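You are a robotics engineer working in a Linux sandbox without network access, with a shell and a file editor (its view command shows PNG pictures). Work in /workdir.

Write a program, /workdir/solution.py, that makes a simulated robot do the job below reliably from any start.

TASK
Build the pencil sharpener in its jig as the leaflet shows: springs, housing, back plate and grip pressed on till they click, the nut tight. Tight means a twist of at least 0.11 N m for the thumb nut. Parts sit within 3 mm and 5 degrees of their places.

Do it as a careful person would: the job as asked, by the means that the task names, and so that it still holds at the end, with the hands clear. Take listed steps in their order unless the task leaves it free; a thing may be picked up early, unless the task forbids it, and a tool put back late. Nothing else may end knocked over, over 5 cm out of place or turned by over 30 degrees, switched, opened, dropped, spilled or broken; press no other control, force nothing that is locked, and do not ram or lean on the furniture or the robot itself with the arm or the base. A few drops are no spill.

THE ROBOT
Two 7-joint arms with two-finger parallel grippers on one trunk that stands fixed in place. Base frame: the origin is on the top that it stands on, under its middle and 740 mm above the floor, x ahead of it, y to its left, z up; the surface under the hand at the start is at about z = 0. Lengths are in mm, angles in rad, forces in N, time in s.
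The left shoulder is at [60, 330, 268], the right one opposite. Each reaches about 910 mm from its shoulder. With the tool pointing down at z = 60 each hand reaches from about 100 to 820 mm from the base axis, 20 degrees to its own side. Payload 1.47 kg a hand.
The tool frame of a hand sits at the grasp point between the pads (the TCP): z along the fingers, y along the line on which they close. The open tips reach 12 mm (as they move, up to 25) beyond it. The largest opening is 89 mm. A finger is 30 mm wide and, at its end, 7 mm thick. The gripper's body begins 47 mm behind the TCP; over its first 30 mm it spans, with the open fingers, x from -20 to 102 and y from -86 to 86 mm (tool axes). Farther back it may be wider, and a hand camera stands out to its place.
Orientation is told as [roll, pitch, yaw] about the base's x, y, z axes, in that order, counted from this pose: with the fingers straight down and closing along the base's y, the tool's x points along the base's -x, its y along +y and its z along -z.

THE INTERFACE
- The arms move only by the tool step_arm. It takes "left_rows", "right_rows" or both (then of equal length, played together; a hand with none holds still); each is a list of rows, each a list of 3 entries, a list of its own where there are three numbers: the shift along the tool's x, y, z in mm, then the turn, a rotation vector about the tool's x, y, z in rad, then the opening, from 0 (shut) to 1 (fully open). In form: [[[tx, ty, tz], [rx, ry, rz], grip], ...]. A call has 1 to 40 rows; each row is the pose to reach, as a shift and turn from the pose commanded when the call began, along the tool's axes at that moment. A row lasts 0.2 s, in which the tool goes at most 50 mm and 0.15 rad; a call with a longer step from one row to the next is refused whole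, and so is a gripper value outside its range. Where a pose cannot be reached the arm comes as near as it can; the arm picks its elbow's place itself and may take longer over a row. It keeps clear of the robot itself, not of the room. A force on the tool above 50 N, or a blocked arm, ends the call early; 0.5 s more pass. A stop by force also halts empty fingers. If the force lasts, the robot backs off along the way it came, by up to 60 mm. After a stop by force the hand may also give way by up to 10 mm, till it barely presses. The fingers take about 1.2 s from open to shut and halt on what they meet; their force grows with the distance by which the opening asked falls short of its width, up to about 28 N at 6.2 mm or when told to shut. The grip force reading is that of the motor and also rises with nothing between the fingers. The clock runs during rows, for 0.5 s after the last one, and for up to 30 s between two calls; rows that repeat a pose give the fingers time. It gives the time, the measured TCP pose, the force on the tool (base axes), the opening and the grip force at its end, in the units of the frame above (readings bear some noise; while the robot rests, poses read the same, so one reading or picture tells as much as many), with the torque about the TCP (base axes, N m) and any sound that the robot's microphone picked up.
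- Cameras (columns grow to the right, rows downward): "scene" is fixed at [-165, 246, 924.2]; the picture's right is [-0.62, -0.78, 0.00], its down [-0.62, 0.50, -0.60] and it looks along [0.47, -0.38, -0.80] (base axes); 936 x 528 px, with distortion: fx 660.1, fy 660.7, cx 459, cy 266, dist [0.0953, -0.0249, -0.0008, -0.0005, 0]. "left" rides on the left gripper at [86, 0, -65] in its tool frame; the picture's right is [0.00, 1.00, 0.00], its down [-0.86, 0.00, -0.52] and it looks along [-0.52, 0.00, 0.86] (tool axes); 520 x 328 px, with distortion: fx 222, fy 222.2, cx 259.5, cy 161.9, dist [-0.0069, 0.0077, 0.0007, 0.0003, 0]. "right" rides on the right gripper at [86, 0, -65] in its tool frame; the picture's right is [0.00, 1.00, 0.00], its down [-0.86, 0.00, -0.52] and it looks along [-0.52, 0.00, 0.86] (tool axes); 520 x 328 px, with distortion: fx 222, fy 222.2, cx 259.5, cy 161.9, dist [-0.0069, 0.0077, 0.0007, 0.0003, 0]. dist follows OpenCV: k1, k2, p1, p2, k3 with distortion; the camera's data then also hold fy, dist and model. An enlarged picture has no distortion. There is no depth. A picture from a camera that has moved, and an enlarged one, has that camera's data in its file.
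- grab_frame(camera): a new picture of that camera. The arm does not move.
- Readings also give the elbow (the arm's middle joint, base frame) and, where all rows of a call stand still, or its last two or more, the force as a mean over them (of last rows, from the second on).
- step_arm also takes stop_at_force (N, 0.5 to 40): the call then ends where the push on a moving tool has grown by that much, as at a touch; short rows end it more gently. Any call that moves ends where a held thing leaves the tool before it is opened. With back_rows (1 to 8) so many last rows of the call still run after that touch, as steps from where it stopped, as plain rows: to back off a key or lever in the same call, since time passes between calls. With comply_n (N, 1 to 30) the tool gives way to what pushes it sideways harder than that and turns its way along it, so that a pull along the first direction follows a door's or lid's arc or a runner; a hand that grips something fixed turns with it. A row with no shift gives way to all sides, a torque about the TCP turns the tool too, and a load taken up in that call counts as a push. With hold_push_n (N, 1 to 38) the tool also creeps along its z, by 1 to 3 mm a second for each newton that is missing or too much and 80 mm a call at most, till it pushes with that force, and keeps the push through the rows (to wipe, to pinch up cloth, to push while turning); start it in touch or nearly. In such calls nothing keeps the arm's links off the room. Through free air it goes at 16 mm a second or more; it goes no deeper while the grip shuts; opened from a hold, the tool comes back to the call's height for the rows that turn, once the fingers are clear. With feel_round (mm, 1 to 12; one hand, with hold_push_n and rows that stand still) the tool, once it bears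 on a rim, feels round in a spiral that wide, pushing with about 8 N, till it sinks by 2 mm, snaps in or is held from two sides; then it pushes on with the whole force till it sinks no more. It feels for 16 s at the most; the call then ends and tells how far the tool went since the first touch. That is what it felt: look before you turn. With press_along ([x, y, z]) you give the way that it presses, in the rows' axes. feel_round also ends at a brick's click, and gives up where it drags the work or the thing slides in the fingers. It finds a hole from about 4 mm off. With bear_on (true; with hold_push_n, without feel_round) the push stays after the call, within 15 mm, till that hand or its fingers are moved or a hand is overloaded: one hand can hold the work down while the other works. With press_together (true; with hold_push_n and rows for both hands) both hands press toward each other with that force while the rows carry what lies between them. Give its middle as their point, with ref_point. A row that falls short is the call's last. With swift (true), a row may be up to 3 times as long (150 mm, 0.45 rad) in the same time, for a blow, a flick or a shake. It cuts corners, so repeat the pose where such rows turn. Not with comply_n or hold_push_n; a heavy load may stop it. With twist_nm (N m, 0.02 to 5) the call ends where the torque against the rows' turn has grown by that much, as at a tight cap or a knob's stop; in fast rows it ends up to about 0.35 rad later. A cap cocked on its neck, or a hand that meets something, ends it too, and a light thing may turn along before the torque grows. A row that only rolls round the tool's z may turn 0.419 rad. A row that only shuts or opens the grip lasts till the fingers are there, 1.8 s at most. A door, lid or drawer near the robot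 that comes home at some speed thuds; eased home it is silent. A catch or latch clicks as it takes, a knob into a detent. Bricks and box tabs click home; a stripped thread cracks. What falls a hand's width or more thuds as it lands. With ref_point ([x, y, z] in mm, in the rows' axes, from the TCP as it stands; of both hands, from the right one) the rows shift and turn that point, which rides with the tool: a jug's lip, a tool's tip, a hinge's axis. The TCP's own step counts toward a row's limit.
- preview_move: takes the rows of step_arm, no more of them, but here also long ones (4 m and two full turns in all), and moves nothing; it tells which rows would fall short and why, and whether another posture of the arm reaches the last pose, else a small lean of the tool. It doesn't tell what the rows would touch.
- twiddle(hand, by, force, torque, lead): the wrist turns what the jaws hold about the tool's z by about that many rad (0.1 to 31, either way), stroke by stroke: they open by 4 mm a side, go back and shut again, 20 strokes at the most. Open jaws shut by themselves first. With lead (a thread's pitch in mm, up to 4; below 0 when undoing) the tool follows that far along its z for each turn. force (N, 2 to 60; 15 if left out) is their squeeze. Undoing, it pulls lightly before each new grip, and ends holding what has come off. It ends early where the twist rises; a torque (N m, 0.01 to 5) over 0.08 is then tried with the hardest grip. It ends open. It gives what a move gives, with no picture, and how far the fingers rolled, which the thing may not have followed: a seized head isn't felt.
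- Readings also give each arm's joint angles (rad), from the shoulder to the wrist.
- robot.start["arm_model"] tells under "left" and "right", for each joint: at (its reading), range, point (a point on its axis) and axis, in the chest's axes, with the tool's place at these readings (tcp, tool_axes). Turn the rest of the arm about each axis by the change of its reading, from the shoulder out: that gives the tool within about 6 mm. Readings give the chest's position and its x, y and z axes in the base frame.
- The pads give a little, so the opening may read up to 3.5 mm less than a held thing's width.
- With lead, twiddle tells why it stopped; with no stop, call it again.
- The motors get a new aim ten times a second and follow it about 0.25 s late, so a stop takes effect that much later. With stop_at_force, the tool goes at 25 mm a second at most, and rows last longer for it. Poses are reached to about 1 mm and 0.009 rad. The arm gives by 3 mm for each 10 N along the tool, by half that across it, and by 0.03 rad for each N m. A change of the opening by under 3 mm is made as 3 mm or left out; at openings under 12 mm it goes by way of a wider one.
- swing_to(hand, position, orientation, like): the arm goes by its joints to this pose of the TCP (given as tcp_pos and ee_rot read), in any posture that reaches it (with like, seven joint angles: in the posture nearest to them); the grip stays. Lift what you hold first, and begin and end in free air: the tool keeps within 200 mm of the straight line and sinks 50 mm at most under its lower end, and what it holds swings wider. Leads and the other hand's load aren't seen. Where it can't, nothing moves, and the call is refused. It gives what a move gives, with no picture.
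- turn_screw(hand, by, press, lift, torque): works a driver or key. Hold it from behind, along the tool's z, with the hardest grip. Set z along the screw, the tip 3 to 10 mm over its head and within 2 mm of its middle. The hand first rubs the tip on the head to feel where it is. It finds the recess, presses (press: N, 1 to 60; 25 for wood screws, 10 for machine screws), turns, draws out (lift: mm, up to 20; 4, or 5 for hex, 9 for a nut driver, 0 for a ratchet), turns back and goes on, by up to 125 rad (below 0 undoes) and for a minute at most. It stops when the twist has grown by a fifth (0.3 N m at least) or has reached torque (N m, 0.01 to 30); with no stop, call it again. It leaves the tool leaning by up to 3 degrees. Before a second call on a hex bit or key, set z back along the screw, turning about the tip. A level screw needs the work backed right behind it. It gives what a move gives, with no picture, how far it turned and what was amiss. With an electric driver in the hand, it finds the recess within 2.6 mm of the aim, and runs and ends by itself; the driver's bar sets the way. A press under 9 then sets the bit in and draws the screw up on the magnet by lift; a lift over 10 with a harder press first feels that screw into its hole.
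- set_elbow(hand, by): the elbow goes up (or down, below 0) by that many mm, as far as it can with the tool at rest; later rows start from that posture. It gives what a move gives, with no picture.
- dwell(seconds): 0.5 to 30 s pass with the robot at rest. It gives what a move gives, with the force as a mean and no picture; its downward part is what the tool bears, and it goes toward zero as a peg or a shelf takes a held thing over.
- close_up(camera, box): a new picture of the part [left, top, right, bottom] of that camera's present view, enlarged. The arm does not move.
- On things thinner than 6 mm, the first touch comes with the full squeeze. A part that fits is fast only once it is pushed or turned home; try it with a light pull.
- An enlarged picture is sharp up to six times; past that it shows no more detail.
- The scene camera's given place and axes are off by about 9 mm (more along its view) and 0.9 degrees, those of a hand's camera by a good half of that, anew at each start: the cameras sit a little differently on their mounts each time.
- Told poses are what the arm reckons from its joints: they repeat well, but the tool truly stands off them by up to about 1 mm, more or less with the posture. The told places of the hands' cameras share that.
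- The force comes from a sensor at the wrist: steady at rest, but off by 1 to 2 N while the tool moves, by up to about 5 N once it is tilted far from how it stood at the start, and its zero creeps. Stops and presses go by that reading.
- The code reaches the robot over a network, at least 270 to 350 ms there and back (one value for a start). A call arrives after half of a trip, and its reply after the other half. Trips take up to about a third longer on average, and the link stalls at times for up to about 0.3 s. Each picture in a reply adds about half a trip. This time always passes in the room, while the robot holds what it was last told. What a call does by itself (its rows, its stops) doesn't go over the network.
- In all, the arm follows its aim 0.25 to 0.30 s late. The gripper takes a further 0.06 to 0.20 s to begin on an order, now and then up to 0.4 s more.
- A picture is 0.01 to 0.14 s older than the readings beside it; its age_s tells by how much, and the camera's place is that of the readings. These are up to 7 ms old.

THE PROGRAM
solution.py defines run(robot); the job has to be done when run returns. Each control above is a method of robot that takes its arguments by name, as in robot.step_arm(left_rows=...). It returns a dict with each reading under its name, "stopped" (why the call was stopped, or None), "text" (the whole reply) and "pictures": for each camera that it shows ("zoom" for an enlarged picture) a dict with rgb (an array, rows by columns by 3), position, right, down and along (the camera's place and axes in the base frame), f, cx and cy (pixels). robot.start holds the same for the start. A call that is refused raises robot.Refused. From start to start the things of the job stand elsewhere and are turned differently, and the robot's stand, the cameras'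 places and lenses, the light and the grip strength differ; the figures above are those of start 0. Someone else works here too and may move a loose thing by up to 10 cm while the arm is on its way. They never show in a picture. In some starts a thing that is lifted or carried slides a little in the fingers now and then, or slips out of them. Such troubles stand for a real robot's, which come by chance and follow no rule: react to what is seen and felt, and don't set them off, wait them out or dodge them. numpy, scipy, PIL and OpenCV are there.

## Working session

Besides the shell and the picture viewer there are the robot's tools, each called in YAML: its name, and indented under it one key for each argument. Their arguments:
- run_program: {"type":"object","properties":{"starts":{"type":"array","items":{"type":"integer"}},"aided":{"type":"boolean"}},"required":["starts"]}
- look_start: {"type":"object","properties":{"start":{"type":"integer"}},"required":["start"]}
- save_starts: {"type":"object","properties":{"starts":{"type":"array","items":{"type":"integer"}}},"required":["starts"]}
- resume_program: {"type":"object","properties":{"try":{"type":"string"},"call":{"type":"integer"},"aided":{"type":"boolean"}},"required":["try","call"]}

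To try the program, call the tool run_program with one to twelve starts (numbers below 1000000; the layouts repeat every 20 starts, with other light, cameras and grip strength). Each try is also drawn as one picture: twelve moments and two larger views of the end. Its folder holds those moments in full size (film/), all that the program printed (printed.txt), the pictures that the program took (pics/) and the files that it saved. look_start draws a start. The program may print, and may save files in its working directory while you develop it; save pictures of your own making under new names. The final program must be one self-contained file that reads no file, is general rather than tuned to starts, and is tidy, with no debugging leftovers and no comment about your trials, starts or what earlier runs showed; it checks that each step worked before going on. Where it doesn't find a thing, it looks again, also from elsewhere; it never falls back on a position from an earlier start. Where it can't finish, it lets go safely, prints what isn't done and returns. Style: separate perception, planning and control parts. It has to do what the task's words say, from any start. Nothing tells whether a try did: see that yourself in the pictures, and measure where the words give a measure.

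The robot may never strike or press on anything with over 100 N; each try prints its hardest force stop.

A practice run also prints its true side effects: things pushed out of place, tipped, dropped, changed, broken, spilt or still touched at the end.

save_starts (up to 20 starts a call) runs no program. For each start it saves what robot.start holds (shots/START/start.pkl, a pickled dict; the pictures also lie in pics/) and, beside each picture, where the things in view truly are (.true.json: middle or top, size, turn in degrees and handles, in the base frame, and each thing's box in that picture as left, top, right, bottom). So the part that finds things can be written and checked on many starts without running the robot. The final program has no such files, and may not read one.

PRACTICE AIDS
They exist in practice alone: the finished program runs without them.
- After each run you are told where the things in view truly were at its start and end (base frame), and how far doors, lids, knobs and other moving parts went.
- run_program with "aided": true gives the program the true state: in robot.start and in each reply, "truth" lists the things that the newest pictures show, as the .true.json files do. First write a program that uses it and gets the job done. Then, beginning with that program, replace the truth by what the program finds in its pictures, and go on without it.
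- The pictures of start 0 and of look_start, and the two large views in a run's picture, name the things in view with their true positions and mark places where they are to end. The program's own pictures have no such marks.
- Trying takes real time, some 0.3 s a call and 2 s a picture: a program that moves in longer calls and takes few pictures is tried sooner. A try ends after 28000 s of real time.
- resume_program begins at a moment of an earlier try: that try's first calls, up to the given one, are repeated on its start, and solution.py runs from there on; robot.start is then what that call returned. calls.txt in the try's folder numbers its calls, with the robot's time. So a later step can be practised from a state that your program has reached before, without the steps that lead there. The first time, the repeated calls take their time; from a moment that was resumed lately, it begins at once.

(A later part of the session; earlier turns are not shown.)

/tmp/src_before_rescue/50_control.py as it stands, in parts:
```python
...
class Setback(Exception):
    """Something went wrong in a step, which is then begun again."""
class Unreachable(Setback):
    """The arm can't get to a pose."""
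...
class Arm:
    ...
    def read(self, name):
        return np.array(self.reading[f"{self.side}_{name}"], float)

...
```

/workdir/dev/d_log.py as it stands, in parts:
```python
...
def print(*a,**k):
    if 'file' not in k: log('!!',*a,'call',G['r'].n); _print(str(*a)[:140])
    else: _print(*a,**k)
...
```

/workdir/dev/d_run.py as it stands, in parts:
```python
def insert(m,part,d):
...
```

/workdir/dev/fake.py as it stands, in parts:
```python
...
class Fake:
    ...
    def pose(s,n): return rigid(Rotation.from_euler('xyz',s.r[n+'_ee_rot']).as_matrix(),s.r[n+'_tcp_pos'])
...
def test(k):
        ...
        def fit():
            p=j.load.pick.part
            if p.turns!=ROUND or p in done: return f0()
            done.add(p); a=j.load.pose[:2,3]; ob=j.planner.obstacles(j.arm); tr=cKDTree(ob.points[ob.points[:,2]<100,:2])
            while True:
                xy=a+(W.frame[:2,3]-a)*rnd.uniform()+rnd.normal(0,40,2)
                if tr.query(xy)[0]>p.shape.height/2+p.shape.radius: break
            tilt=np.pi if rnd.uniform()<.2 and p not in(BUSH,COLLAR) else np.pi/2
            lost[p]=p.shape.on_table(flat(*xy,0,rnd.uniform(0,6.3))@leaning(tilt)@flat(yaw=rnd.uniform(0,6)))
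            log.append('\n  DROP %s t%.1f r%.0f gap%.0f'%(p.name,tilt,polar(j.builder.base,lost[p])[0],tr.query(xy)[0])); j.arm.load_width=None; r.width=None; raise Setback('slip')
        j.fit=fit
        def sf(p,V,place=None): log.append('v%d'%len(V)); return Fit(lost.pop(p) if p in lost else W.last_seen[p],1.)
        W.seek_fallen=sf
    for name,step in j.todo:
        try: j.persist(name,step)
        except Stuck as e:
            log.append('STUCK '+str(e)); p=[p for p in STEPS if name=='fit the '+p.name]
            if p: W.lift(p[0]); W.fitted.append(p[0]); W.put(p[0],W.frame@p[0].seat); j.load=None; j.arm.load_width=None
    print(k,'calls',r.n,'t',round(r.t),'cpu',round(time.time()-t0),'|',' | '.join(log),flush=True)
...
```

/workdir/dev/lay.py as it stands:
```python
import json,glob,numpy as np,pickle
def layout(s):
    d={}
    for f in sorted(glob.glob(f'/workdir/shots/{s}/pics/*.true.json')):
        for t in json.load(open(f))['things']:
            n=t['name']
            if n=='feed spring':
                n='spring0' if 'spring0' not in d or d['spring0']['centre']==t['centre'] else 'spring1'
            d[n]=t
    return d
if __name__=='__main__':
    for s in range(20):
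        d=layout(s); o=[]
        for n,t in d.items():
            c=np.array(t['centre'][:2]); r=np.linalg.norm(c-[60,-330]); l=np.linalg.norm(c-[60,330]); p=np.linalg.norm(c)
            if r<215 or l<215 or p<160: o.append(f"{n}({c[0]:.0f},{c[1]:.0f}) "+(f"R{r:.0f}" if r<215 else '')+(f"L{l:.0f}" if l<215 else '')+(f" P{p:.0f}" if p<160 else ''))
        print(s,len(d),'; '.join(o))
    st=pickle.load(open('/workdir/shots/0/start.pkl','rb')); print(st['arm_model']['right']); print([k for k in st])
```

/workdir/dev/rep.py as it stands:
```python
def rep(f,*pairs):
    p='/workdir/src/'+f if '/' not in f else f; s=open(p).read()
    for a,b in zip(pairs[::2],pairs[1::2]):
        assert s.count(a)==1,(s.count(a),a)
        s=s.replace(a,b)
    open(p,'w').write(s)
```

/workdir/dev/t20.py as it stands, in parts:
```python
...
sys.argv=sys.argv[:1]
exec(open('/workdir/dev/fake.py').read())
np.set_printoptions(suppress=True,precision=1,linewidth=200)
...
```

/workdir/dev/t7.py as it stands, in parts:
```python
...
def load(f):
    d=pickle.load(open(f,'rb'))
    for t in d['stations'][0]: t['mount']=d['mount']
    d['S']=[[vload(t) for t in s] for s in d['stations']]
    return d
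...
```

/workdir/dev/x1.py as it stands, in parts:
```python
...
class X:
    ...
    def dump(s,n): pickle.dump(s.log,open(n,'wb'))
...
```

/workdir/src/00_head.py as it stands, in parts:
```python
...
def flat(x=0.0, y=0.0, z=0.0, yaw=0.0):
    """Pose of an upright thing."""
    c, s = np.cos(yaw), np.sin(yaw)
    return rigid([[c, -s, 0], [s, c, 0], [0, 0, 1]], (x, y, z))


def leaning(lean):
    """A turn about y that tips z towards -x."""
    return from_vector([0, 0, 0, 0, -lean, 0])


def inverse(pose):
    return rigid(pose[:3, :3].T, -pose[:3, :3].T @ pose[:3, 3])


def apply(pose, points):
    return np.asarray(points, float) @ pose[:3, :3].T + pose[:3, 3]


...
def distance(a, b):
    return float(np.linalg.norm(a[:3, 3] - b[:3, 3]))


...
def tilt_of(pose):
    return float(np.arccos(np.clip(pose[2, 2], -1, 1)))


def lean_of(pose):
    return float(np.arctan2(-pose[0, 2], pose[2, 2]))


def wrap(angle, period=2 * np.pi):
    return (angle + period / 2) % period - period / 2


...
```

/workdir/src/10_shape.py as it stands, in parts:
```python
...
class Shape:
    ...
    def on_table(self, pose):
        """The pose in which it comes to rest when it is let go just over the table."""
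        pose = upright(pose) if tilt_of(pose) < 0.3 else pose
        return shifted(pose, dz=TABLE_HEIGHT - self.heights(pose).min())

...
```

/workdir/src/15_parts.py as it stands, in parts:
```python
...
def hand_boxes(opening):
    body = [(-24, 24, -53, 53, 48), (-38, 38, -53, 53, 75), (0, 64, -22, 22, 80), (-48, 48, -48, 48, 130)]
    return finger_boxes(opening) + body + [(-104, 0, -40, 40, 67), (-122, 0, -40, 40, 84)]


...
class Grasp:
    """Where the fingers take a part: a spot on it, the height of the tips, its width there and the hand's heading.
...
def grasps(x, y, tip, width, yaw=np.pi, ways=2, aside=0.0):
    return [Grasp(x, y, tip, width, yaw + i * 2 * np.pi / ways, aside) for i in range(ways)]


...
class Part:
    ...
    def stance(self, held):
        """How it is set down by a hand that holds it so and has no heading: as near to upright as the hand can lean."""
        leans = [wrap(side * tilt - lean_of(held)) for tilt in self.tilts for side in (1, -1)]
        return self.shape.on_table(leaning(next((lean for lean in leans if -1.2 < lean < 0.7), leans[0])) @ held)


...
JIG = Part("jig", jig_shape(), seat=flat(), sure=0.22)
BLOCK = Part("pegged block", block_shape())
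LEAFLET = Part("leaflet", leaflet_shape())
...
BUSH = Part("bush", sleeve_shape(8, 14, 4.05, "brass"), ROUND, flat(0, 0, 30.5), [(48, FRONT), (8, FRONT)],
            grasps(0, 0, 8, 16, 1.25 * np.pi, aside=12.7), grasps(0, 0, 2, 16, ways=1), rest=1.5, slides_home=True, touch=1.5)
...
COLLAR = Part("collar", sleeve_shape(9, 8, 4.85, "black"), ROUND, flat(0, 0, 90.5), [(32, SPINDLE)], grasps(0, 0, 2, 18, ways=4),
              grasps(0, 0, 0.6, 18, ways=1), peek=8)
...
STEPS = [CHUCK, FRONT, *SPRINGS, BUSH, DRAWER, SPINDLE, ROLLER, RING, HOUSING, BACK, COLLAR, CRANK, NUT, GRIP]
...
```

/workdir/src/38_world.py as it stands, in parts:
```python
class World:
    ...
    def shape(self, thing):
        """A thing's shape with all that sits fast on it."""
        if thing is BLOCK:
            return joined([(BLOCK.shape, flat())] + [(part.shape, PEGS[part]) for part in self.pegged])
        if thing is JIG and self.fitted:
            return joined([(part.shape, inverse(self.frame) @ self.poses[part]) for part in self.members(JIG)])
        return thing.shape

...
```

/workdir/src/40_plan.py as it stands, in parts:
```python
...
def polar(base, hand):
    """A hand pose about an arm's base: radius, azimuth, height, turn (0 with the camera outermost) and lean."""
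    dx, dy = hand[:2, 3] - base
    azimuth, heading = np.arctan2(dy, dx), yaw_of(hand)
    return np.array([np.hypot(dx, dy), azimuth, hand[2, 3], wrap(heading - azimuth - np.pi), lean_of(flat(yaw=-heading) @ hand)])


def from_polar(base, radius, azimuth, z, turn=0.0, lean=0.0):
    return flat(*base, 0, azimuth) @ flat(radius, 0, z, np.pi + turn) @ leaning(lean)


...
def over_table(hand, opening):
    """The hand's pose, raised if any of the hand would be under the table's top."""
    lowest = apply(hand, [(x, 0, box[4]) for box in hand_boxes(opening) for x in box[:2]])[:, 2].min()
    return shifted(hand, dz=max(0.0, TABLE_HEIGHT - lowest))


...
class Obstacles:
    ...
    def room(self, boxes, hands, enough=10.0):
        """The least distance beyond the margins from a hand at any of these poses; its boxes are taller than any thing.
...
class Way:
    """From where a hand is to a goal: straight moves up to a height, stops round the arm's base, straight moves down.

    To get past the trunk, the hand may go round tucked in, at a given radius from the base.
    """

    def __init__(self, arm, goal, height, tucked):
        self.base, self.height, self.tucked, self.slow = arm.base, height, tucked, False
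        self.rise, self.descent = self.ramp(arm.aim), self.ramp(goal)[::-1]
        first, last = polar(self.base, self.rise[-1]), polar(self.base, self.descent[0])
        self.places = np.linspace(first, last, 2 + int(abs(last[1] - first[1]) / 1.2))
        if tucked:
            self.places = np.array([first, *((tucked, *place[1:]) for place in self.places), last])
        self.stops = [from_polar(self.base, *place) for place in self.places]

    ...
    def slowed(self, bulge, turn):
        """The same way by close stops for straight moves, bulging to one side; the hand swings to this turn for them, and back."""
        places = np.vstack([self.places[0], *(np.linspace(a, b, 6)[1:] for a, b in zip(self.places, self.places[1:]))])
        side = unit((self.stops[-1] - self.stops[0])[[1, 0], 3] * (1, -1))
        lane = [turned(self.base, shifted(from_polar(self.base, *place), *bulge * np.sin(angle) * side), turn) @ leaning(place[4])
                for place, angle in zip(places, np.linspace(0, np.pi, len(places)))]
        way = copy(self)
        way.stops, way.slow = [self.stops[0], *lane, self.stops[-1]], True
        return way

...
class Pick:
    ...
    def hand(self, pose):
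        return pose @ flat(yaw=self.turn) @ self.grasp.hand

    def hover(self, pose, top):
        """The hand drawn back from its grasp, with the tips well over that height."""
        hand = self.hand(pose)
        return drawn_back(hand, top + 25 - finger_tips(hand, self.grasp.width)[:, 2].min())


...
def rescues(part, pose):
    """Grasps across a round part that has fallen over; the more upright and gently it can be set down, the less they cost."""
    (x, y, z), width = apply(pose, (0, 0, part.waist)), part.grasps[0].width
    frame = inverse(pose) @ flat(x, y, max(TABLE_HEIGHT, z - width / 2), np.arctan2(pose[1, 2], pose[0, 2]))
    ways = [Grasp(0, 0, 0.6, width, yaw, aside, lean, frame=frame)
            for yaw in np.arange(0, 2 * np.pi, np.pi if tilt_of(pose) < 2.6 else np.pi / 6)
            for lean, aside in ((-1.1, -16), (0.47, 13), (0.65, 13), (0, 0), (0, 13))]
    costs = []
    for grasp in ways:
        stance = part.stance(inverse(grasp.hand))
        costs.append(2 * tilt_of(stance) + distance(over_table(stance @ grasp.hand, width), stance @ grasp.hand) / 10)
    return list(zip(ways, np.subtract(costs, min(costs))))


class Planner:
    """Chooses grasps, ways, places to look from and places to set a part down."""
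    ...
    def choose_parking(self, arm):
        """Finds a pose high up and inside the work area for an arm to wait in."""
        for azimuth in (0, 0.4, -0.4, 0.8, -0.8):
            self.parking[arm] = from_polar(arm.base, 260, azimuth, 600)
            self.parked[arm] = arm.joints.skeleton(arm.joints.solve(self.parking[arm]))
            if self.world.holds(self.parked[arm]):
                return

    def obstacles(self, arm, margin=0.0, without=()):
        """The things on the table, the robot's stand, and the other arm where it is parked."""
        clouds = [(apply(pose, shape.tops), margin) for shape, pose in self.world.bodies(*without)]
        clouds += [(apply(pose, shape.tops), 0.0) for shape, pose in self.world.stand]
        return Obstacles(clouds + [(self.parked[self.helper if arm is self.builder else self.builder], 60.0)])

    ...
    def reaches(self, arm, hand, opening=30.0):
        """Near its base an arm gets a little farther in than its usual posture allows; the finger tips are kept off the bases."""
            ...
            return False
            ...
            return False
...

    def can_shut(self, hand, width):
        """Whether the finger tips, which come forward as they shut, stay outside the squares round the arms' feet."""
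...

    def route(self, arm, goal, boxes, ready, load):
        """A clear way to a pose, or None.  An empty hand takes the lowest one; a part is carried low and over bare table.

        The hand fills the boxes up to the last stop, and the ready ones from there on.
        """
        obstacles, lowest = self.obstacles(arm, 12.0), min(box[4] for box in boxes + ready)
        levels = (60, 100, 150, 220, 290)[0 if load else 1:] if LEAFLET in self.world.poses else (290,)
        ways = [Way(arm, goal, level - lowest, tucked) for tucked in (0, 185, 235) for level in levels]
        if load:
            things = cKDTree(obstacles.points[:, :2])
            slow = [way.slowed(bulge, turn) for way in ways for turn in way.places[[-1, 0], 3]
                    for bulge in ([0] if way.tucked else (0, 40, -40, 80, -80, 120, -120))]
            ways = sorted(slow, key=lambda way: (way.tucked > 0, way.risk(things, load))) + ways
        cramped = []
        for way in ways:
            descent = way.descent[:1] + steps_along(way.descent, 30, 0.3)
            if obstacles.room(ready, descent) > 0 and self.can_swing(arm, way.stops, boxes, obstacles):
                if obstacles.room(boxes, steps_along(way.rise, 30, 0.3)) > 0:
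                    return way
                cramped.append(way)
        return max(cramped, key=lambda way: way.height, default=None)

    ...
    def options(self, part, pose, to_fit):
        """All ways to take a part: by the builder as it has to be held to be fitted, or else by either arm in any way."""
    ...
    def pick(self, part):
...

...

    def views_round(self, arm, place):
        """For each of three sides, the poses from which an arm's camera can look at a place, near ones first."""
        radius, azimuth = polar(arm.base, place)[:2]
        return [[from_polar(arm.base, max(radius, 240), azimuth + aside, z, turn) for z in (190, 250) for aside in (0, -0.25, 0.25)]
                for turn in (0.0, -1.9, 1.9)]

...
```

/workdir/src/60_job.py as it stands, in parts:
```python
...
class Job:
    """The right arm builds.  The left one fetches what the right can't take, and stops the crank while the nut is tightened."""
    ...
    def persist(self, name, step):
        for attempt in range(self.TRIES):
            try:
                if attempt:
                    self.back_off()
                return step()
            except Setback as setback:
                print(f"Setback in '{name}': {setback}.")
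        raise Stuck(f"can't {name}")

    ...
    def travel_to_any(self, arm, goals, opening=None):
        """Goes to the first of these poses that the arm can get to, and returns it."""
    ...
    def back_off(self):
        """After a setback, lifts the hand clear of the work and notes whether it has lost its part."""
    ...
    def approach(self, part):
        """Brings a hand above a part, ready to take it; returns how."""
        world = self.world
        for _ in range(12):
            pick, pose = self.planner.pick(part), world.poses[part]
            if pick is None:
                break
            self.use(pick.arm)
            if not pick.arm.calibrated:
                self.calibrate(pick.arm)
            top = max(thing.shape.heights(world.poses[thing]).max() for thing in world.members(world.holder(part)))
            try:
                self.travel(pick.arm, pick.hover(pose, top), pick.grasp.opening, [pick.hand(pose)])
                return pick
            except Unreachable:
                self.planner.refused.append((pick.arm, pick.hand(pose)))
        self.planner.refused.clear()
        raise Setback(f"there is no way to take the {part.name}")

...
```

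```bash
cd /workdir; cat > /tmp/ed4.py <<'EOF'
import sys; sys.path.insert(0,'dev')
from rep import rep
rep('15_parts.py',
'''        leans = [wrap(side * tilt - lean_of(held)) for tilt in self.tilts for side in (1, -1)]
''','''        leans = [wrap(side * tilt - lean_of(held)) * (abs(held[1, 2]) < 0.7) for tilt in self.tilts for side in (1, -1)]
''')
rep('40_plan.py',
'''    """Grasps across a round part that has fallen over; the more upright and gently it can be set down, the less they cost."""
    (x, y, z), width = apply(pose, (0, 0, part.waist)), part.grasps[0].width
''','''    """Grasps for a round part that has fallen over; the more upright and gently it can be set down, the less they cost."""
    (x, y, z), width, length = apply(pose, (0, 0, part.waist)), part.grasps[0].width, part.shape.height
''',
'''    ways = [Grasp(0, 0, 0.6, width, yaw, aside, lean, frame=frame)
            for yaw in np.arange(0, 2 * np.pi, np.pi if tilt_of(pose) < 2.6 else np.pi / 6)
            for lean, aside in ((-1.1, -16), (0.47, 13), (0.65, 13), (0, 0), (0, 13))]
    costs = []
    for grasp in ways:
        stance = part.stance(inverse(grasp.hand))
        costs.append(2 * tilt_of(stance) + distance(over_table(stance @ grasp.hand, width), stance @ grasp.hand) / 10)
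    return list(zip(ways, np.subtract(costs, min(costs))))
''','''    ways = [Grasp(0, 0, 0.6, width, yaw, aside, lean, gape, frame)
            for yaw in np.arange(0, 2 * np.pi, np.pi if tilt_of(pose) < 2.6 else np.pi / 6) for gape in (12, 5)
            for lean, aside in ((-1.1, -16), (0.47, 13), (0.65, 13), (0, 0), (0, 13), (0, -13))]
    if abs(pose[2, 2]) < 0.2:
        ways += [Grasp(length / 2 - part.waist, 0, 0.6, length, yaw, aside, 0, 8, frame)
                 for yaw in (-np.pi / 2, np.pi / 2) for aside in (0, 14, -14)]
    costs = []
    for grasp in ways:
        stance = part.stance(inverse(grasp.hand))
        drop = distance(over_table(stance @ grasp.hand, grasp.width), stance @ grasp.hand)
        costs.append(2 * tilt_of(stance) + drop / 10 - grasp.gape / 10)
    return list(zip(ways, np.subtract(costs, min(costs))))
''')
rep('dev/fake.py','''if tr.query(xy)[0]>p.shape.height/2+p.shape.radius: break
            tilt=np.pi if rnd.uniform()<.2 and p not in(BUSH,COLLAR) else np.pi/2
            lost[p]=p.shape.on_table(flat(*xy,0,rnd.uniform(0,6.3))@leaning(tilt)@flat(yaw=rnd.uniform(0,6)))
''','''tilt=np.pi if rnd.uniform()<.2 and p not in(BUSH,COLLAR) else np.pi/2
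                lost[p]=p.shape.on_table(flat(*xy,0,rnd.uniform(0,6.3))@leaning(tilt)@flat(yaw=rnd.uniform(0,6)))
                if tr.query(apply(lost[p],p.shape.corners)[:,:2])[0].min()>7: break
''',"log.append('STUCK '+str(e));","log.append('STUCK '+str(e)); pickle.dump((k,{q.name:v for q,v in {**W.last_seen,**W.poses}.items() if q in W.poses or 'fit the '+q.name==name},[q.name for q in W.fitted],[q.name for q in W.pegged],name[8:]),open('/tmp/stuck_%d_%s.pkl'%(k,name[8:].replace(' ','')),'wb'));")
EOF
python /tmp/ed4.py; rm -f /tmp/stuck*; (DROP=1 python dev/fake.py 3 7 9 > /tmp/f1.txt 2>&1 &); DROP=1 timeout 550 python dev/fake.py 0 12 18 > /tmp/f2.txt 2>&1; sleep 30;  cat /tmp/f1.txt /tmp/f2.txt | grep -v "^Setback" | grep -E "STUCK|calls|Error|rror" | cut -c1-200; cat /tmp/f1.txt /tmp/f2.txt | grep -c DROP
```

```text
3 calls 763 t 1670 cpu 32 | cal6 | front plate:FETCH r r737 t2.0 l0.15/8 w8 c1.6 | 
  DROP spring 2 t1.6 r335 gap42 | v6 | v6 | v6 | v6 | v6 | v6 | STUCK can't fit the spring 2 | bush:FETCH r r600 t-2.1 l0.15/8 w16 c1.0 | 
  DROP bush t1.6 r593 gap16 | v6 | v6 | v6 | v6 | v6 | v6 | STUCK can't fit the bush | 
7 calls 718 t 1614 cpu 66 | cal6 | chuck:FETCH r r373 t-0.5 l0/0 w5 c0.8 | front plate:FETCH r r551 t-0.1 l0/0 w8 c0.7 | 
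0 calls 682 t 1553 cpu 19 | cal6 | 
12 calls 771 t 1729 cpu 39 | cal6 | collar:FETCH r r93 t0.0 l0.36/4 w18 c2.6 | chuck:FETCH r r224 t-0.6 l0/0 w5 c0.9 | 
18 calls 761 t 1691 cpu 40 | cal6 | chuck:FETCH r r230 t-0.3 l0/0 w5 c0.8 | 
  DROP grip t1.6 r205 gap18 | v6 | v6 | v6 | v6 | v6 | v6 | STUCK can't fit the grip
35
```

```bash
cd /workdir; cat > dev/t26.py <<'EOF'
import sys; args=sys.argv[1:]; sys.argv=sys.argv[:1]
exec(open('/workdir/dev/fake.py').read().split("def test")[0])
from collections import Counter
BY={p.name:p for p in [JIG,BLOCK,LEAFLET]+STEPS}
for f in sorted(glob.glob('/tmp/stuck_*.pkl')):
    k,P,fitted,pegged,name=pickle.load(open(f,'rb')); j=Job(Fake(k)); W=j.world; W.poses={BY[n]:v for n,v in P.items()}; W.fitted=[BY[n] for n in fitted]; W.pegged=[BY[n] for n in pegged]
    p=BY[name]; pl=j.planner; pose=W.poses[p]; C=Counter()
    for a in (j.builder,j.helper): pl.choose_parking(a)
    for pk in pl.options(p,pose,False):
        h=pk.hand(pose); bx=hand_boxes(pk.grasp.opening); room=pl.obstacles(pk.arm,without=[p]).room(bx,[h,pk.hover(pose,20)])
        C[(pk.arm.side,'room' if room<=2 else 'shut' if not pl.can_shut(h,pk.grasp.width) else 'reach' if not pl.reaches(pk.arm,h,pk.grasp.opening) else 'ok')]+=1
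    print(f,pose[:3,3].round(),(inverse(W.frame)@pose)[:3,2:].round(1).T.tolist(),dict(C),sorted((round(np.linalg.norm(apply(q,t.shape.tops)[:,:2]-pose[:2,3],axis=1).min()),t.name) for t,q in W.poses.items() if t is not p)[:3])
EOF
python dev/t26.py; cat /tmp/f1.txt | grep -E "STUCK|calls|Error|rror" | cut -c1-200 | tail -4
```

```text
/tmp/stuck_18_grip.pkl [ 247. -246.    9.] [[0.9, 0.3, 0.0], [1.2, -75.7, 8.6]] {('right', 'room'): 30, ('left', 'room'): 30} [(18, 'jig'), (26, 'pegged block'), (47, 'back plate')]
/tmp/stuck_3_bush.pkl [257. 230.   8.] [[-1.0, -0.3, 0.0], [-77.3, 63.4, 8.0]] {('right', 'room'): 30, ('left', 'room'): 30} [(16, 'drawer'), (18, 'jig'), (34, 'front plate')]
/tmp/stuck_3_spring2.pkl [118.   0.   5.] [[1.0, -0.1, 0.0], [-13.0, -197.0, 4.9]] {('right', 'room'): 30, ('left', 'room'): 30} [(42, 'pegged block'), (64, 'roller'), (65, 'spindle')]
/tmp/stuck_9_bush.pkl [215.  83.   8.] [[1.0, 0.1, 0.0], [-30.1, 253.2, 8.0]] {('right', 'ok'): 18, ('right', 'room'): 12, ('left', 'ok'): 18, ('left', 'room'): 12} [(33, 'drawer'), (77, 'back plate'), (92, 'housing')]
/tmp/stuck_9_drawer.pkl [177.  31.   0.] [[0.0, 0.0, 1.0], [-68.1, 201.6, 0.0]] {('right', 'ok'): 85, ('right', 'room'): 27, ('left', 'ok'): 85, ('left', 'room'): 27} [(89, 'back plate'), (138, 'jig'), (144, 'housing')]
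3 calls 763 t 1670 cpu 32 | cal6 | front plate:FETCH r r737 t2.0 l0.15/8 w8 c1.6 | 
  DROP spring 2 t1.6 r335 gap42 | v6 | v6 | v6 | v6 | v6 | v6 | STUCK can't fit the spring 2 | bush:FETCH r r600 t-2.1 l0.15/8 w16 c1.0 | 
  DROP bush t1.6 r593 gap16 | v6 | v6 | v6 | v6 | v6 | v6 | STUCK can't fit the bush | 
7 calls 718 t 1614 cpu 66 | cal6 | chuck:FETCH r r373 t-0.5 l0/0 w5 c0.8 | front plate:FETCH r r551 t-0.1 l0/0 w8 c0.7 | Traceback (most recent call last):
  File "/workdir/dev/t26.py", line 7, in <module>
    p=BY[name]; pl=j.planner; pose=W.poses[p]; C=Counter()
                                   ~~~~~~~^^^
KeyError: Part(name='spindle', shape=<__main__.Shape object at 0x7f519d96b6b0>, turns=1, seat=array([[-1. , -0. ,  0. ,  0. ],
       [ 0. , -1. ,  0. ,  0. ],
       [ 0. ,  0. ,  1. , 34.5],
       [ 0. ,  0. ,  0. ,  1. ]]), halts=[(14, Part(name='bush', shape=<__main__.Shape object at 0x7f519d10b250>, turns=24, seat=array([[ 1. , -0. ,  0. ,  0. ],
       [ 0. ,  1. ,  0. ,  0. ],
       [ 0. ,  0. ,  1. , 30.5],
       [ 0. ,  0. ,  0. ,  1. ]]), halts=[(48, Part(name='front plate', shape=<__main__.Shape object at 0x7f519ce1cd10>, turns=1, seat=array([[ 1. , -0. ,  0. ,  0. ],
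       [ 0. ,  1. ,  0. ,  0. ],
       [ 0. ,  0. ,  1. , 22.5],
       [ 0. ,  0. ,  0. ,  1. ]]), halts=[(38, Part(name='jig', shape=<__main__.Shape object at 0x7f519d11de50>, turns=1, seat=array([[ 1., -0.,  0.,  0.],
       [ 0.,  1.,  0.,  0.],
       [ 0.,  0.,  1.,  0.],
       [ 0.,  0.,  0.,  1.]]), halts=(), grasps=(), handles=(), rest=0.0, slides_home=False, clicks=False, peek=0.0, touch=5.0, sure=0.22))], grasps=[Grasp(x=-20, y=0, tip=2, width=58, yaw=3.141592653589793, aside=0.0, lean=0.0, gape=12.0, frame=array([[ 1., -0.,  0.,  0.],
       [ 0.,  1.,  0.,  0.],
       [ 0.,  0.,  1.,  0.],
       [ 0.,  0.,  0.,  1.]])), Grasp(x=-20, y=0, tip=2, width=58, yaw=6.283185307179586, aside=0.0, lean=0.0, gape=12.0, frame=array([[ 1., -0.,  0.,  0.],
       [ 0.,  1.,  0.,  0.],
       [ 0.,  0.,  1.,  0.],
       [ 0.,  0.,  0.,  1.]]))], handles=[Grasp(x=-16.5, y=16.5, tip=28, width=8, yaw=3.141592653589793, aside=0.0, lean=0.0, gape=12.0, frame=array([[ 1., -0.,  0.,  0.],
       [ 0.,  1.,  0.,  0.],
       [ 0.,  0.,  1.,  0.],
       [ 0.,  0.,  0.,  1.]])), Grasp(x=-16.5, y=16.5, tip=28, width=8, yaw=3.665191429188092, aside=0.0, lean=0.0, gape=12.0, frame=array([[ 1., -0.,  0.,  0.],
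       [ 0.,  1.,  0.,  0.],
       [ 0.,  0.,  1.,  0.],
       [ 0.,  0.,  0.,  1.]])), Grasp(x=-16.5, y=16.5, tip=28, width=8, yaw=4.1887902047863905, aside=0.0, lean=0.0, gape=12.0, frame=array([[ 1., -0.,  0.,  0.],
       [ 0.,  1.,  0.,  0.],
       [ 0.,  0.,  1.,  0.],
       [ 0.,  0.,  0.,  1.]])), Grasp(x=-16.5, y=16.5, tip=28, width=8, yaw=4.71238898038469, aside=0.0, lean=0.0, gape=12.0, frame=array([[ 1., -0.,  0.,  0.],
       [ 0.,  1.,  0.,  0.],
       [ 0.,  0.,  1.,  0.],
       [ 0.,  0.,  0.,  1.]])), Grasp(x=-16.5, y=16.5, tip=28, width=8, yaw=5.235987755982988, aside=0.0, lean=0.0, gape=12.0, frame=array([[ 1., -0.,  0.,  0.],
       [ 0.,  1.,  0.,  0.],
       [ 0.,  0.,  1.,  0.],
       [ 0.,  0.,  0.,  1.]])), Grasp(x=-16.5, y=16.5, tip=28, width=8, yaw=5.759586531581288, aside=0.0, lean=0.0, gape=12.0, frame=array([[ 1., -0.,  0.,  0.],
       [ 0.,  1.,  0.,  0.],
       [ 0.,  0.,  1.,  0.],
       [ 0.,  0.,  0.,  1.]])), Grasp(x=-16.5, y=16.5, tip=28, width=8, yaw=6.283185307179586, aside=0.0, lean=0.0, gape=12.0, frame=array([[ 1., -0.,  0.,  0.],
       [ 0.,  1.,  0.,  0.],
       [ 0.,  0.,  1.,  0.],
       [ 0.,  0.,  0.,  1.]])), Grasp(x=-16.5, y=16.5, tip=28, width=8, yaw=6.8067840827778845, aside=0.0, lean=0.0, gape=12.0, frame=array([[ 1., -0.,  0.,  0.],
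       [ 0.,  1.,  0.,  0.],
       [ 0.,  0.,  1.,  0.],
       [ 0.,  0.,  0.,  1.]])), Grasp(x=-16.5, y=16.5, tip=28, width=8, yaw=7.330382858376184, aside=0.0, lean=0.0, gape=12.0, frame=array([[ 1., -0.,  0.,  0.],
       [ 0.,  1.,  0.,  0.],
       [ 0.,  0.,  1.,  0.],
       [ 0.,  0.,  0.,  1.]])), Grasp(x=-16.5, y=16.5, tip=28, width=8, yaw=7.853981633974483, aside=0.0, lean=0.0, gape=12.0, frame=array([[ 1., -0.,  0.,  0.],
       [ 0.,  1.,  0.,  0.],
       [ 0.,  0.,  1.,  0.],
       [ 0.,  0.,  0.,  1.]])), Grasp(x=-16.5, y=16.5, tip=28, width=8, yaw=8.377580409572783, aside=0.0, lean=0.0, gape=12.0, frame=array([[ 1., -0.,  0.,  0.],
       [ 0.,  1.,  0.,  0.],
       [ 0.,  0.,  1.,  0.],
       [ 0.,  0.,  0.,  1.]])), Grasp(x=-16.5, y=16.5, tip=28, width=8, yaw=8.901179185171081, aside=0.0, lean=0.0, gape=12.0, frame=array([[ 1., -0.,  0.,  0.],
       [ 0.,  1.,  0.,  0.],
       [ 0.,  0.,  1.,  0.],
       [ 0.,  0.,  0.,  1.]])), Grasp(x=16.5, y=-16.5, tip=28, width=8, yaw=3.141592653589793, aside=0.0, lean=0.0, gape=12.0, frame=array([[ 1., -0.,  0.,  0.],
       [ 0.,  1.,  0.,  0.],
       [ 0.,  0.,  1.,  0.],
       [ 0.,  0.,  0.,  1.]])), Grasp(x=16.5, y=-16.5, tip=28, width=8, yaw=3.665191429188092, aside=0.0, lean=0.0, gape=12.0, frame=array([[ 1., -0.,  0.,  0.],
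       [ 0.,  1.,  0.,  0.],
       [ 0.,  0.,  1.,  0.],
       [ 0.,  0.,  0.,  1.]])), Grasp(x=16.5, y=-16.5, tip=28, width=8, yaw=4.1887902047863905, aside=0.0, lean=0.0, gape=12.0, frame=array([[ 1., -0.,  0.,  0.],
       [ 0.,  1.,  0.,  0.],
       [ 0.,  0.,  1.,  0.],
       [ 0.,  0.,  0.,  1.]])), Grasp(x=16.5, y=-16.5, tip=28, width=8, yaw=4.71238898038469, aside=0.0, lean=0.0, gape=12.0, frame=array([[ 1., -0.,  0.,  0.],
       [ 0.,  1.,  0.,  0.],
       [ 0.,  0.,  1.,  0.],
       [ 0.,  0.,  0.,  1.]])), Grasp(x=16.5, y=-16.5, tip=28, width=8, yaw=5.235987755982988, aside=0.0, lean=0.0, gape=12.0, frame=array([[ 1., -0.,  0.,  0.],
       [ 0.,  1.,  0.,  0.],
       [ 0.,  0.,  1.,  0.],
       [ 0.,  0.,  0.,  1.]])), Grasp(x=16.5, y=-16.5, tip=28, width=8, yaw=5.759586531581288, aside=0.0, lean=0.0, gape=12.0, frame=array([[ 1., -0.,  0.,  0.],
       [ 0.,  1.,  0.,  0.],
       [ 0.,  0.,  1.,  0.],
       [ 0.,  0.,  0.,  1.]])), Grasp(x=16.5, y=-16.5, tip=28, width=8, yaw=6.283185307179586, aside=0.0, lean=0.0, gape=12.0, frame=array([[ 1., -0.,  0.,  0.],
       [ 0.,  1.,  0.,  0.],
       [ 0.,  0.,  1.,  0.],
       [ 0.,  0.,  0.,  1.]])), Grasp(x=16.5, y=-16.5, tip=28, width=8, yaw=6.8067840827778845, aside=0.0, lean=0.0, gape=12.0, frame=array([[ 1., -0.,  0.,  0.],
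       [ 0.,  1.,  0.,  0.],
       [ 0.,  0.,  1.,  0.],
       [ 0.,  0.,  0.,  1.]])), Grasp(x=16.5, y=-16.5, tip=28, width=8, yaw=7.330382858376184, aside=0.0, lean=0.0, gape=12.0, frame=array([[ 1., -0.,  0.,  0.],
       [ 0.,  1.,  0.,  0.],
       [ 0.,  0.,  1.,  0.],
       [ 0.,  0.,  0.,  1.]])), Grasp(x=16.5, y=-16.5, tip=28, width=8, yaw=7.853981633974483, aside=0.0, lean=0.0, gape=12.0, frame=array([[ 1., -0.,  0.,  0.],
       [ 0.,  1.,  0.,  0.],
       [ 0.,  0.,  1.,  0.],
       [ 0.,  0.,  0.,  1.]])), Grasp(x=16.5, y=-16.5, tip=28, width=8, yaw=8.377580409572783, aside=0.0, lean=0.0, gape=12.0, frame=array([[ 1., -0.,  0.,  0.],
       [ 0.,  1.,  0.,  0.],
       [ 0.,  0.,  1.,  0.],
       [ 0.,  0.,  0.,  1.]])), Grasp(x=16.5, y=-16.5, tip=28, width=8, yaw=8.901179185171081, aside=0.0, lean=0.0, gape=12.0, frame=array([[ 1., -0.,  0.,  0.],
       [ 0.,  1.,  0.,  0.],
       [ 0.,  0.,  1.,  0.],
       [ 0.,  0.,  0.,  1.]]))], rest=0.0, slides_home=False, clicks=False, peek=0.0, touch=5.0, sure=0.55)), (8, Part(name='front plate', shape=<__main__.Shape object at 0x7f519ce1cd10>, turns=1, seat=array([[ 1. , -0. ,  0. ,  0. ],
       [ 0. ,  1. ,  0. ,  0. ],
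       [ 0. ,  0. ,  1. , 22.5],
       [ 0. ,  0. ,  0. ,  1. ]]), halts=[(38, Part(name='jig', shape=<__main__.Shape object at 0x7f519d11de50>, turns=1, seat=array([[ 1., -0.,  0.,  0.],
       [ 0.,  1.,  0.,  0.],
       [ 0.,  0.,  1.,  0.],
       [ 0.,  0.,  0.,  1.]]), halts=(), grasps=(), handles=(), rest=0.0, slides_home=False, clicks=False, peek=0.0, touch=5.0, sure=0.22))], grasps=[Grasp(x=-20, y=0, tip=2, width=58, yaw=3.141592653589793, aside=0.0, lean=0.0, gape=12.0, frame=array([[ 1., -0.,  0.,  0.],
       [ 0.,  1.,  0.,  0.],
       [ 0.,  0.,  1.,  0.],
       [ 0.,  0.,  0.,  1.]])), Grasp(x=-20, y=0, tip=2, width=58, yaw=6.283185307179586, aside=0.0, lean=0.0, gape=12.0, frame=array([[ 1., -0.,  0.,  0.],
       [ 0.,  1.,  0.,  0.],
       [ 0.,  0.,  1.,  0.],
       [ 0.,  0.,  0.,  1.]]))], handles=[Grasp(x=-16.5, y=16.5, tip=28, width=8, yaw=3.141592653589793, aside=0.0, lean=0.0, gape=12.0, frame=array([[ 1., -0.,  0.,  0.],
       [ 0.,  1.,  0.,  0.],
       [ 0.,  0.,  1.,  0.],
       [ 0.,  0.,  0.,  1.]])), Grasp(x=-16.5, y=16.5, tip=28, width=8, yaw=3.665191429188092, aside=0.0, lean=0.0, gape=12.0, frame=array([[ 1., -0.,  0.,  0.],
       [ 0.,  1.,  0.,  0.],
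       [ 0.,  0.,  1.,  0.],
       [ 0.,  0.,  0.,  1.]])), Grasp(x=-16.5, y=16.5, tip=28, width=8, yaw=4.1887902047863905, aside=0.0, lean=0.0, gape=12.0, frame=array([[ 1., -0.,  0.,  0.],
       [ 0.,  1.,  0.,  0.],
       [ 0.,  0.,  1.,  0.],
       [ 0.,  0.,  0.,  1.]])), Grasp(x=-16.5, y=16.5, tip=28, width=8, yaw=4.71238898038469, aside=0.0, lean=0.0, gape=12.0, frame=array([[ 1., -0.,  0.,  0.],
       [ 0.,  1.,  0.,  0.],
       [ 0.,  0.,  1.,  0.],
       [ 0.,  0.,  0.,  1.]])), Grasp(x=-16.5, y=16.5, tip=28, width=8, yaw=5.235987755982988, aside=0.0, lean=0.0, gape=12.0, frame=array([[ 1., -0.,  0.,  0.],
       [ 0.,  1.,  0.,  0.],
       [ 0.,  0.,  1.,  0.],
       [ 0.,  0.,  0.,  1.]])), Grasp(x=-16.5, y=16.5, tip=28, width=8, yaw=5.759586531581288, aside=0.0, lean=0.0, gape=12.0, frame=array([[ 1., -0.,  0.,  0.],
       [ 0.,  1.,  0.,  0.],
       [ 0.,  0.,  1.,  0.],
       [ 0.,  0.,  0.,  1.]])), Grasp(x=-16.5, y=16.5, tip=28, width=8, yaw=6.283185307179586, aside=0.0, lean=0.0, gape=12.0, frame=array([[ 1., -0.,  0.,  0.],
       [ 0.,  1.,  0.,  0.],
       [ 0.,  0.,  1.,  0.],
       [ 0.,  0.,  0.,  1.]])), Grasp(x=-16.5, y=16.5, tip=28, width=8, yaw=6.8067840827778845, aside=0.0, lean=0.0, gape=12.0, frame=array([[ 1., -0.,  0.,  0.],
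       [ 0.,  1.,  0.,  0.],
       [ 0.,  0.,  1.,  0.],
       [ 0.,  0.,  0.,  1.]])), Grasp(x=-16.5, y=16.5, tip=28, width=8, yaw=7.330382858376184, aside=0.0, lean=0.0, gape=12.0, frame=array([[ 1., -0.,  0.,  0.],
       [ 0.,  1.,  0.,  0.],
       [ 0.,  0.,  1.,  0.],
       [ 0.,  0.,  0.,  1.]])), Grasp(x=-16.5, y=16.5, tip=28, width=8, yaw=7.853981633974483, aside=0.0, lean=0.0, gape=12.0, frame=array([[ 1., -0.,  0.,  0.],
       [ 0.,  1.,  0.,  0.],
       [ 0.,  0.,  1.,  0.],
       [ 0.,  0.,  0.,  1.]])), Grasp(x=-16.5, y=16.5, tip=28, width=8, yaw=8.377580409572783, aside=0.0, lean=0.0, gape=12.0, frame=array([[ 1., -0.,  0.,  0.],
       [ 0.,  1.,  0.,  0.],
       [ 0.,  0.,  1.,  0.],
       [ 0.,  0.,  0.,  1.]])), Grasp(x=-16.5, y=16.5, tip=28, width=8, yaw=8.901179185171081, aside=0.0, lean=0.0, gape=12.0, frame=array([[ 1., -0.,  0.,  0.],
       [ 0.,  1.,  0.,  0.],
       [ 0.,  0.,  1.,  0.],
       [ 0.,  0.,  0.,  1.]])), Grasp(x=16.5, y=-16.5, tip=28, width=8, yaw=3.141592653589793, aside=0.0, lean=0.0, gape=12.0, frame=array([[ 1., -0.,  0.,  0.],
       [ 0.,  1.,  0.,  0.],
       [ 0.,  0.,  1.,  0.],
       [ 0.,  0.,  0.,  1.]])), Grasp(x=16.5, y=-16.5, tip=28, width=8, yaw=3.665191429188092, aside=0.0, lean=0.0, gape=12.0, frame=array([[ 1., -0.,  0.,  0.],
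       [ 0.,  1.,  0.,  0.],
       [ 0.,  0.,  1.,  0.],
       [ 0.,  0.,  0.,  1.]])), Grasp(x=16.5, y=-16.5, tip=28, width=8, yaw=4.1887902047863905, aside=0.0, lean=0.0, gape=12.0, frame=array([[ 1., -0.,  0.,  0.],
       [ 0.,  1.,  0.,  0.],
       [ 0.,  0.,  1.,  0.],
       [ 0.,  0.,  0.,  1.]])), Grasp(x=16.5, y=-16.5, tip=28, width=8, yaw=4.71238898038469, aside=0.0, lean=0.0, gape=12.0, frame=array([[ 1., -0.,  0.,  0.],
       [ 0.,  1.,  0.,  0.],
       [ 0.,  0.,  1.,  0.],
       [ 0.,  0.,  0.,  1.]])), Grasp(x=16.5, y=-16.5, tip=28, width=8, yaw=5.235987755982988, aside=0.0, lean=0.0, gape=12.0, frame=array([[ 1., -0.,  0.,  0.],
       [ 0.,  1.,  0.,  0.],
       [ 0.,  0.,  1.,  0.],
       [ 0.,  0.,  0.,  1.]])), Grasp(x=16.5, y=-16.5, tip=28, width=8, yaw=5.759586531581288, aside=0.0, lean=0.0, gape=12.0, frame=array([[ 1., -0.,  0.,  0.],
       [ 0.,  1.,  0.,  0.],
       [ 0.,  0.,  1.,  0.],
       [ 0.,  0.,  0.,  1.]])), Grasp(x=16.5, y=-16.5, tip=28, width=8, yaw=6.283185307179586, aside=0.0, lean=0.0, gape=12.0, frame=array([[ 1., -0.,  0.,  0.],
       [ 0.,  1.,  0.,  0.],
       [ 0.,  0.,  1.,  0.],
       [ 0.,  0.,  0.,  1.]])), Grasp(x=16.5, y=-16.5, tip=28, width=8, yaw=6.8067840827778845, aside=0.0, lean=0.0, gape=12.0, frame=array([[ 1., -0.,  0.,  0.],
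       [ 0.,  1.,  0.,  0.],
       [ 0.,  0.,  1.,  0.],
       [ 0.,  0.,  0.,  1.]])), Grasp(x=16.5, y=-16.5, tip=28, width=8, yaw=7.330382858376184, aside=0.0, lean=0.0, gape=12.0, frame=array([[ 1., -0.,  0.,  0.],
       [ 0.,  1.,  0.,  0.],
       [ 0.,  0.,  1.,  0.],
       [ 0.,  0.,  0.,  1.]])), Grasp(x=16.5, y=-16.5, tip=28, width=8, yaw=7.853981633974483, aside=0.0, lean=0.0, gape=12.0, frame=array([[ 1., -0.,  0.,  0.],
       [ 0.,  1.,  0.,  0.],
       [ 0.,  0.,  1.,  0.],
       [ 0.,  0.,  0.,  1.]])), Grasp(x=16.5, y=-16.5, tip=28, width=8, yaw=8.377580409572783, aside=0.0, lean=0.0, gape=12.0, frame=array([[ 1., -0.,  0.,  0.],
       [ 0.,  1.,  0.,  0.],
       [ 0.,  0.,  1.,  0.],
       [ 0.,  0.,  0.,  1.]])), Grasp(x=16.5, y=-16.5, tip=28, width=8, yaw=8.901179185171081, aside=0.0, lean=0.0, gape=12.0, frame=array([[ 1., -0.,  0.,  0.],
       [ 0.,  1.,  0.,  0.],
       [ 0.,  0.,  1.,  0.],
       [ 0.,  0.,  0.,  1.]]))], rest=0.0, slides_home=False, clicks=False, peek=0.0, touch=5.0, sure=0.55))], grasps=[Grasp(x=0, y=0, tip=8, width=16, yaw=3.9269908169872414, aside=12.7, lean=0.0, gape=12.0, frame=array([[ 1., -0.,  0.,  0.],
       [ 0.,  1.,  0.,  0.],
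       [ 0.,  0.,  1.,  0.],
       [ 0.,  0.,  0.,  1.]])), Grasp(x=0, y=0, tip=8, width=16, yaw=7.0685834705770345, aside=12.7, lean=0.0, gape=12.0, frame=array([[ 1., -0.,  0.,  0.],
       [ 0.,  1.,  0.,  0.],
       [ 0.,  0.,  1.,  0.],
       [ 0.,  0.,  0.,  1.]]))], handles=[Grasp(x=0, y=0, tip=2, width=16, yaw=3.141592653589793, aside=0.0, lean=0.0, gape=12.0, frame=array([[ 1., -0.,  0.,  0.],
       [ 0.,  1.,  0.,  0.],
       [ 0.,  0.,  1.,  0.],
       [ 0.,  0.,  0.,  1.]]))], rest=1.5, slides_home=True, clicks=False, peek=0.0, touch=1.5, sure=0.55))], grasps=[Grasp(x=0, y=0, tip=46, width=8, yaw=0.0, aside=0.0, lean=0.0, gape=12.0, frame=array([[ 1., -0.,  0.,  0.],
       [ 0.,  1.,  0.,  0.],
       [ 0.,  0.,  1.,  0.],
       [ 0.,  0.,  0.,  1.]])), Grasp(x=0, y=0, tip=46, width=8, yaw=3.141592653589793, aside=0.0, lean=0.0, gape=12.0, frame=array([[ 1., -0.,  0.,  0.],
       [ 0.,  1.,  0.,  0.],
       [ 0.,  0.,  1.,  0.],
       [ 0.,  0.,  0.,  1.]]))], handles=(), rest=0.0, slides_home=False, clicks=False, peek=0.0, touch=5.0, sure=0.55)
```

```bash
cd /workdir; grep -A9 "^9 calls" /tmp/f1.txt | cut -c1-260; grep "^Setback" /tmp/f1.txt | uniq -c | tail -22 | cut -c1-150 | head -14
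```

```text
      1 Setback in 'fit the spring 1': slip.
      1 Setback in 'fit the spring 2': slip.
      6 Setback in 'fit the spring 2': there is no way to take the spring 2.
      1 Setback in 'fit the bush': slip.
      6 Setback in 'fit the bush': there is no way to take the bush.
      1 Setback in 'fit the roller': slip.
      1 Setback in 'fit the collar': slip.
      1 Setback in 'fit the thumb nut': slip.
      1 Setback in 'fit the grip': slip.
      1 Setback in 'fit the spring 1': slip.
      1 Setback in 'fit the spring 2': slip.
      1 Setback in 'fit the bush': slip.
      1 Setback in 'fit the roller': slip.
      1 Setback in 'fit the collar': slip.
```

```bash
cd /workdir; pgrep -fa fake.py; grep "^Setback" /tmp/f1.txt | uniq -c | tail -8 | cut -c1-150; pkill -f fake.py; cat > dev/t27.py <<'EOF'
import sys; args=sys.argv[1:]; sys.argv=sys.argv[:1]
exec(open('/workdir/dev/fake.py').read().split("if __name__")[0])
_r=Planner.route; N=[0]
def route(s,arm,goal,boxes,ready,load):
    w=_r(s,arm,goal,boxes,ready,load)
    if w is None:
        print('no way',arm.side,polar(arm.base,arm.aim).round(2),'->',polar(arm.base,goal).round(2),'open',round(arm.opening),'load',load and load.pick.part.name,flush=True); N[0]+=1
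        if N[0]>14: sys.exit()
    return w
Planner.route=route
np.set_printoptions(suppress=True)
test(int(args[0]))
EOF
DROP=1 timeout 400 python dev/t27.py 9 2>&1 | cut -c1-200 | tail -22
```

```text
      1 Setback in 'fit the grip': slip.
      1 Setback in 'fit the spring 1': slip.
      1 Setback in 'fit the spring 2': slip.
      1 Setback in 'fit the bush': slip.
      1 Setback in 'fit the roller': slip.
      1 Setback in 'fit the collar': slip.
      1 Setback in 'fit the thumb nut': slip.
      1 Setback in 'fit the grip': slip.
Setback in 'fit the bush': the left arm has no clear way.
no way left [282.27  -0.97  57.92   2.68  -0.  ] -> [260.   0. 600.   0.  -0.] open 24 load None
Setback in 'fit the bush': the left arm has no clear way.
no way left [282.27  -0.97  57.92   2.68  -0.  ] -> [260.   0. 600.   0.  -0.] open 24 load None
Setback in 'fit the bush': the left arm has no clear way.
no way left [282.27  -0.97  57.92   2.68  -0.  ] -> [260.   0. 600.   0.  -0.] open 24 load None
Setback in 'fit the bush': the left arm has no clear way.
no way left [282.27  -0.97  57.92   2.68  -0.  ] -> [260.   0. 600.   0.  -0.] open 24 load None
Setback in 'fit the bush': the left arm has no clear way.
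no way left [282.27  -0.97  57.92   2.68  -0.  ] -> [260.   0. 600.   0.  -0.] open 24 load None
Setback in 'fit the bush': the left arm has no clear way.
no way left [282.27  -0.97  57.92   2.68  -0.  ] -> [260.   0. 600.   0.  -0.] open 24 load None
Setback in 'fit the drawer': the left arm has no clear way.
no way left [282.27  -0.97  57.92   2.68  -0.  ] -> [260.   0. 600.   0.  -0.] open 24 load None
Setback in 'fit the drawer': the left arm has no clear way.
no way left [282.27  -0.97  57.92   2.68  -0.  ] -> [260.   0. 600.   0.  -0.] open 24 load None
Setback in 'fit the drawer': the left arm has no clear way.
no way left [282.27  -0.97  57.92   2.68  -0.  ] -> [260.   0. 600.   0.  -0.] open 24 load None
Setback in 'fit the drawer': the left arm has no clear way.
no way left [282.27  -0.97  57.92   2.68  -0.  ] -> [260.   0. 600.   0.  -0.] open 24 load None
Setback in 'fit the drawer': the left arm has no clear way.
no way left [282.27  -0.97  57.92   2.68  -0.  ] -> [260.   0. 600.   0.  -0.] open 24 load None
```

```bash
cd /workdir; cat > /tmp/ed5.py <<'EOF'
import sys; sys.path.insert(0,'dev')
from rep import rep
rep('40_plan.py',
'''for tucked in (0, 185, 235) for level''','''for tucked in (0, 185, 235, 400) for level''',
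'''    To get past the trunk, the hand may go round tucked in, at a given radius from the base.
''','''    To get past the trunk, the hand may go round in a lane: tucked in or stretched out, at a given radius from the base.
''',
'''    def views_round(self, arm, place):''','''    def open_places(self, arm):
        """Poses with much room round them, for a hand that finds no way on from where it is."""
        azimuth, turn = polar(arm.base, self.parking[arm])[1], np.clip(polar(arm.base, arm.aim)[3], -2.8, 2.8)
        return [from_polar(arm.base, radius, azimuth, z, turn) for z in (220, 330) for radius in (300, 400)]

    def views_round(self, arm, place):''')
s=open('src/40_plan.py').read()
s=s.replace('lane = [turned','stops = [turned').replace("*lane, self.stops[-1]","*stops, self.stops[-1]").replace("                for place, angle in zip(places","                 for place, angle in zip(places")
s=s.replace('self.tucked','self.lane').replace('way.tucked','way.lane').replace('height, tucked','height, lane').replace('if tucked:','if lane:').replace('(tucked, *place','(lane, *place').replace('lowest, tucked) for tucked','lowest, lane) for lane')
open('src/40_plan.py','w').write(s)
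rep('60_job.py',
'''        for attempt in range(self.TRIES):
            try:
                if attempt:
                    self.back_off()
                return step()
            except Setback as setback:
                print(f"Setback in '{name}': {setback}.")
''','''        last = None
        for _ in range(self.TRIES):
            try:
                if last:
                    self.back_off()
                if isinstance(last, Unreachable):
                    with suppress(Unreachable):
                        self.travel_to_any(self.arm, self.planner.open_places(self.arm))
                return step()
            except Setback as setback:
                print(f"Setback in '{name}': {setback}.")
                last = setback
''',
'''raise Setback(f"there is no way to take''','''raise Unreachable(f"there is no way to take''')
EOF
python /tmp/ed5.py; grep -n "tucked\|lane" src/40_plan.py | cut -c1-160; DROP=1 timeout 400 python dev/t27.py 9 2>&1 | cut -c1-200 | tail -22
```

```text
117:    To get past the trunk, the hand may go round in a lane: tucked in or stretched out, at a given radius from the base.
120:    def __init__(self, arm, goal, height, lane):
121:        self.base, self.height, self.lane, self.slow = arm.base, height, lane, False
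125:        if lane:
126:            self.places = np.array([first, *((lane, *place[1:]) for place in self.places), last])
282:        ways = [Way(arm, goal, level - lowest, lane) for lane in (0, 185, 235, 400) for level in levels]
286:                    for bulge in ([0] if way.lane else (0, 40, -40, 80, -80, 120, -120))]
287:            ways = sorted(slow, key=lambda way: (way.lane > 0, way.risk(things, load))) + ways
Setback in 'fit the spring 1': slip.
Setback in 'fit the spring 2': slip.
Setback in 'fit the bush': slip.
no way left [526.94  -1.25 160.4    2.35  -0.  ] -> [520.95  -1.52  66.27  -1.49  -0.  ] open 89 load None
Setback in 'fit the roller': slip.
Setback in 'fit the collar': slip.
Setback in 'fit the thumb nut': slip.
Setback in 'fit the grip': slip.
9 calls 757 t 1688 cpu 42 | cal6 | bush:FETCH r r93 t0.0 l0.36/4 w16 c2.6 | chuck:FETCH r r315 t-1.2 l0/0 w5 c1.3 | front plate:FETCH r r477 t0.2 l0/0 w8 c0.7 | 
  DROP spring 1 t1.6 r150 gap8 | v6 | spring 1:FETCH r r160 t-1.1 l0.47/13 w10 c0.4 | 
  DROP spring 2 t3.1 r197 gap53 | v6 | spring 2:FETCH r r207 t2.3 l-1.1/-16 w10 c0.6 | spring 2:FETCH r r259 t-0.6 l0.65/13 w10 c0.1 | 
  DROP bush t1.6 r154 gap48 | v6 | cal6 | bush:FETCH l r520 t-1.5 l0/0 w13.76 c6.3 | bush:FETCH r r248 t-1.1 l0.47/13 w16 c2.1 | 
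  DROP roller t1.6 r210 gap20 | v6 | roller:FETCH r r191 t0.7 l0/14 w28.0 c3.7 | roller:FETCH r r256 t2.0 l-1.1/-16 w12 c0.5 | ring gear:FETCH r r130 t-0.1 l0.3/12 w42 c0.9 | collar:FETCH r r134 t0.0 
  DROP collar t1.6 r235 gap23 | v6 | collar:FETCH r r233 t-1.8 l0.65/13 w18 c1.2 | 
  DROP thumb nut t3.1 r340 gap39 | v6 | thumb nut:FETCH r r340 t1.6 l-1.1/-16 w24 c1.0 | thumb nut:FETCH r r392 t2.6 l-1.1/-16 w24 c0.6 | 
  DROP grip t1.6 r220 gap158 | v6 | grip:FETCH r r214 t-1.9 l0.65/13 w17 c1.2
```

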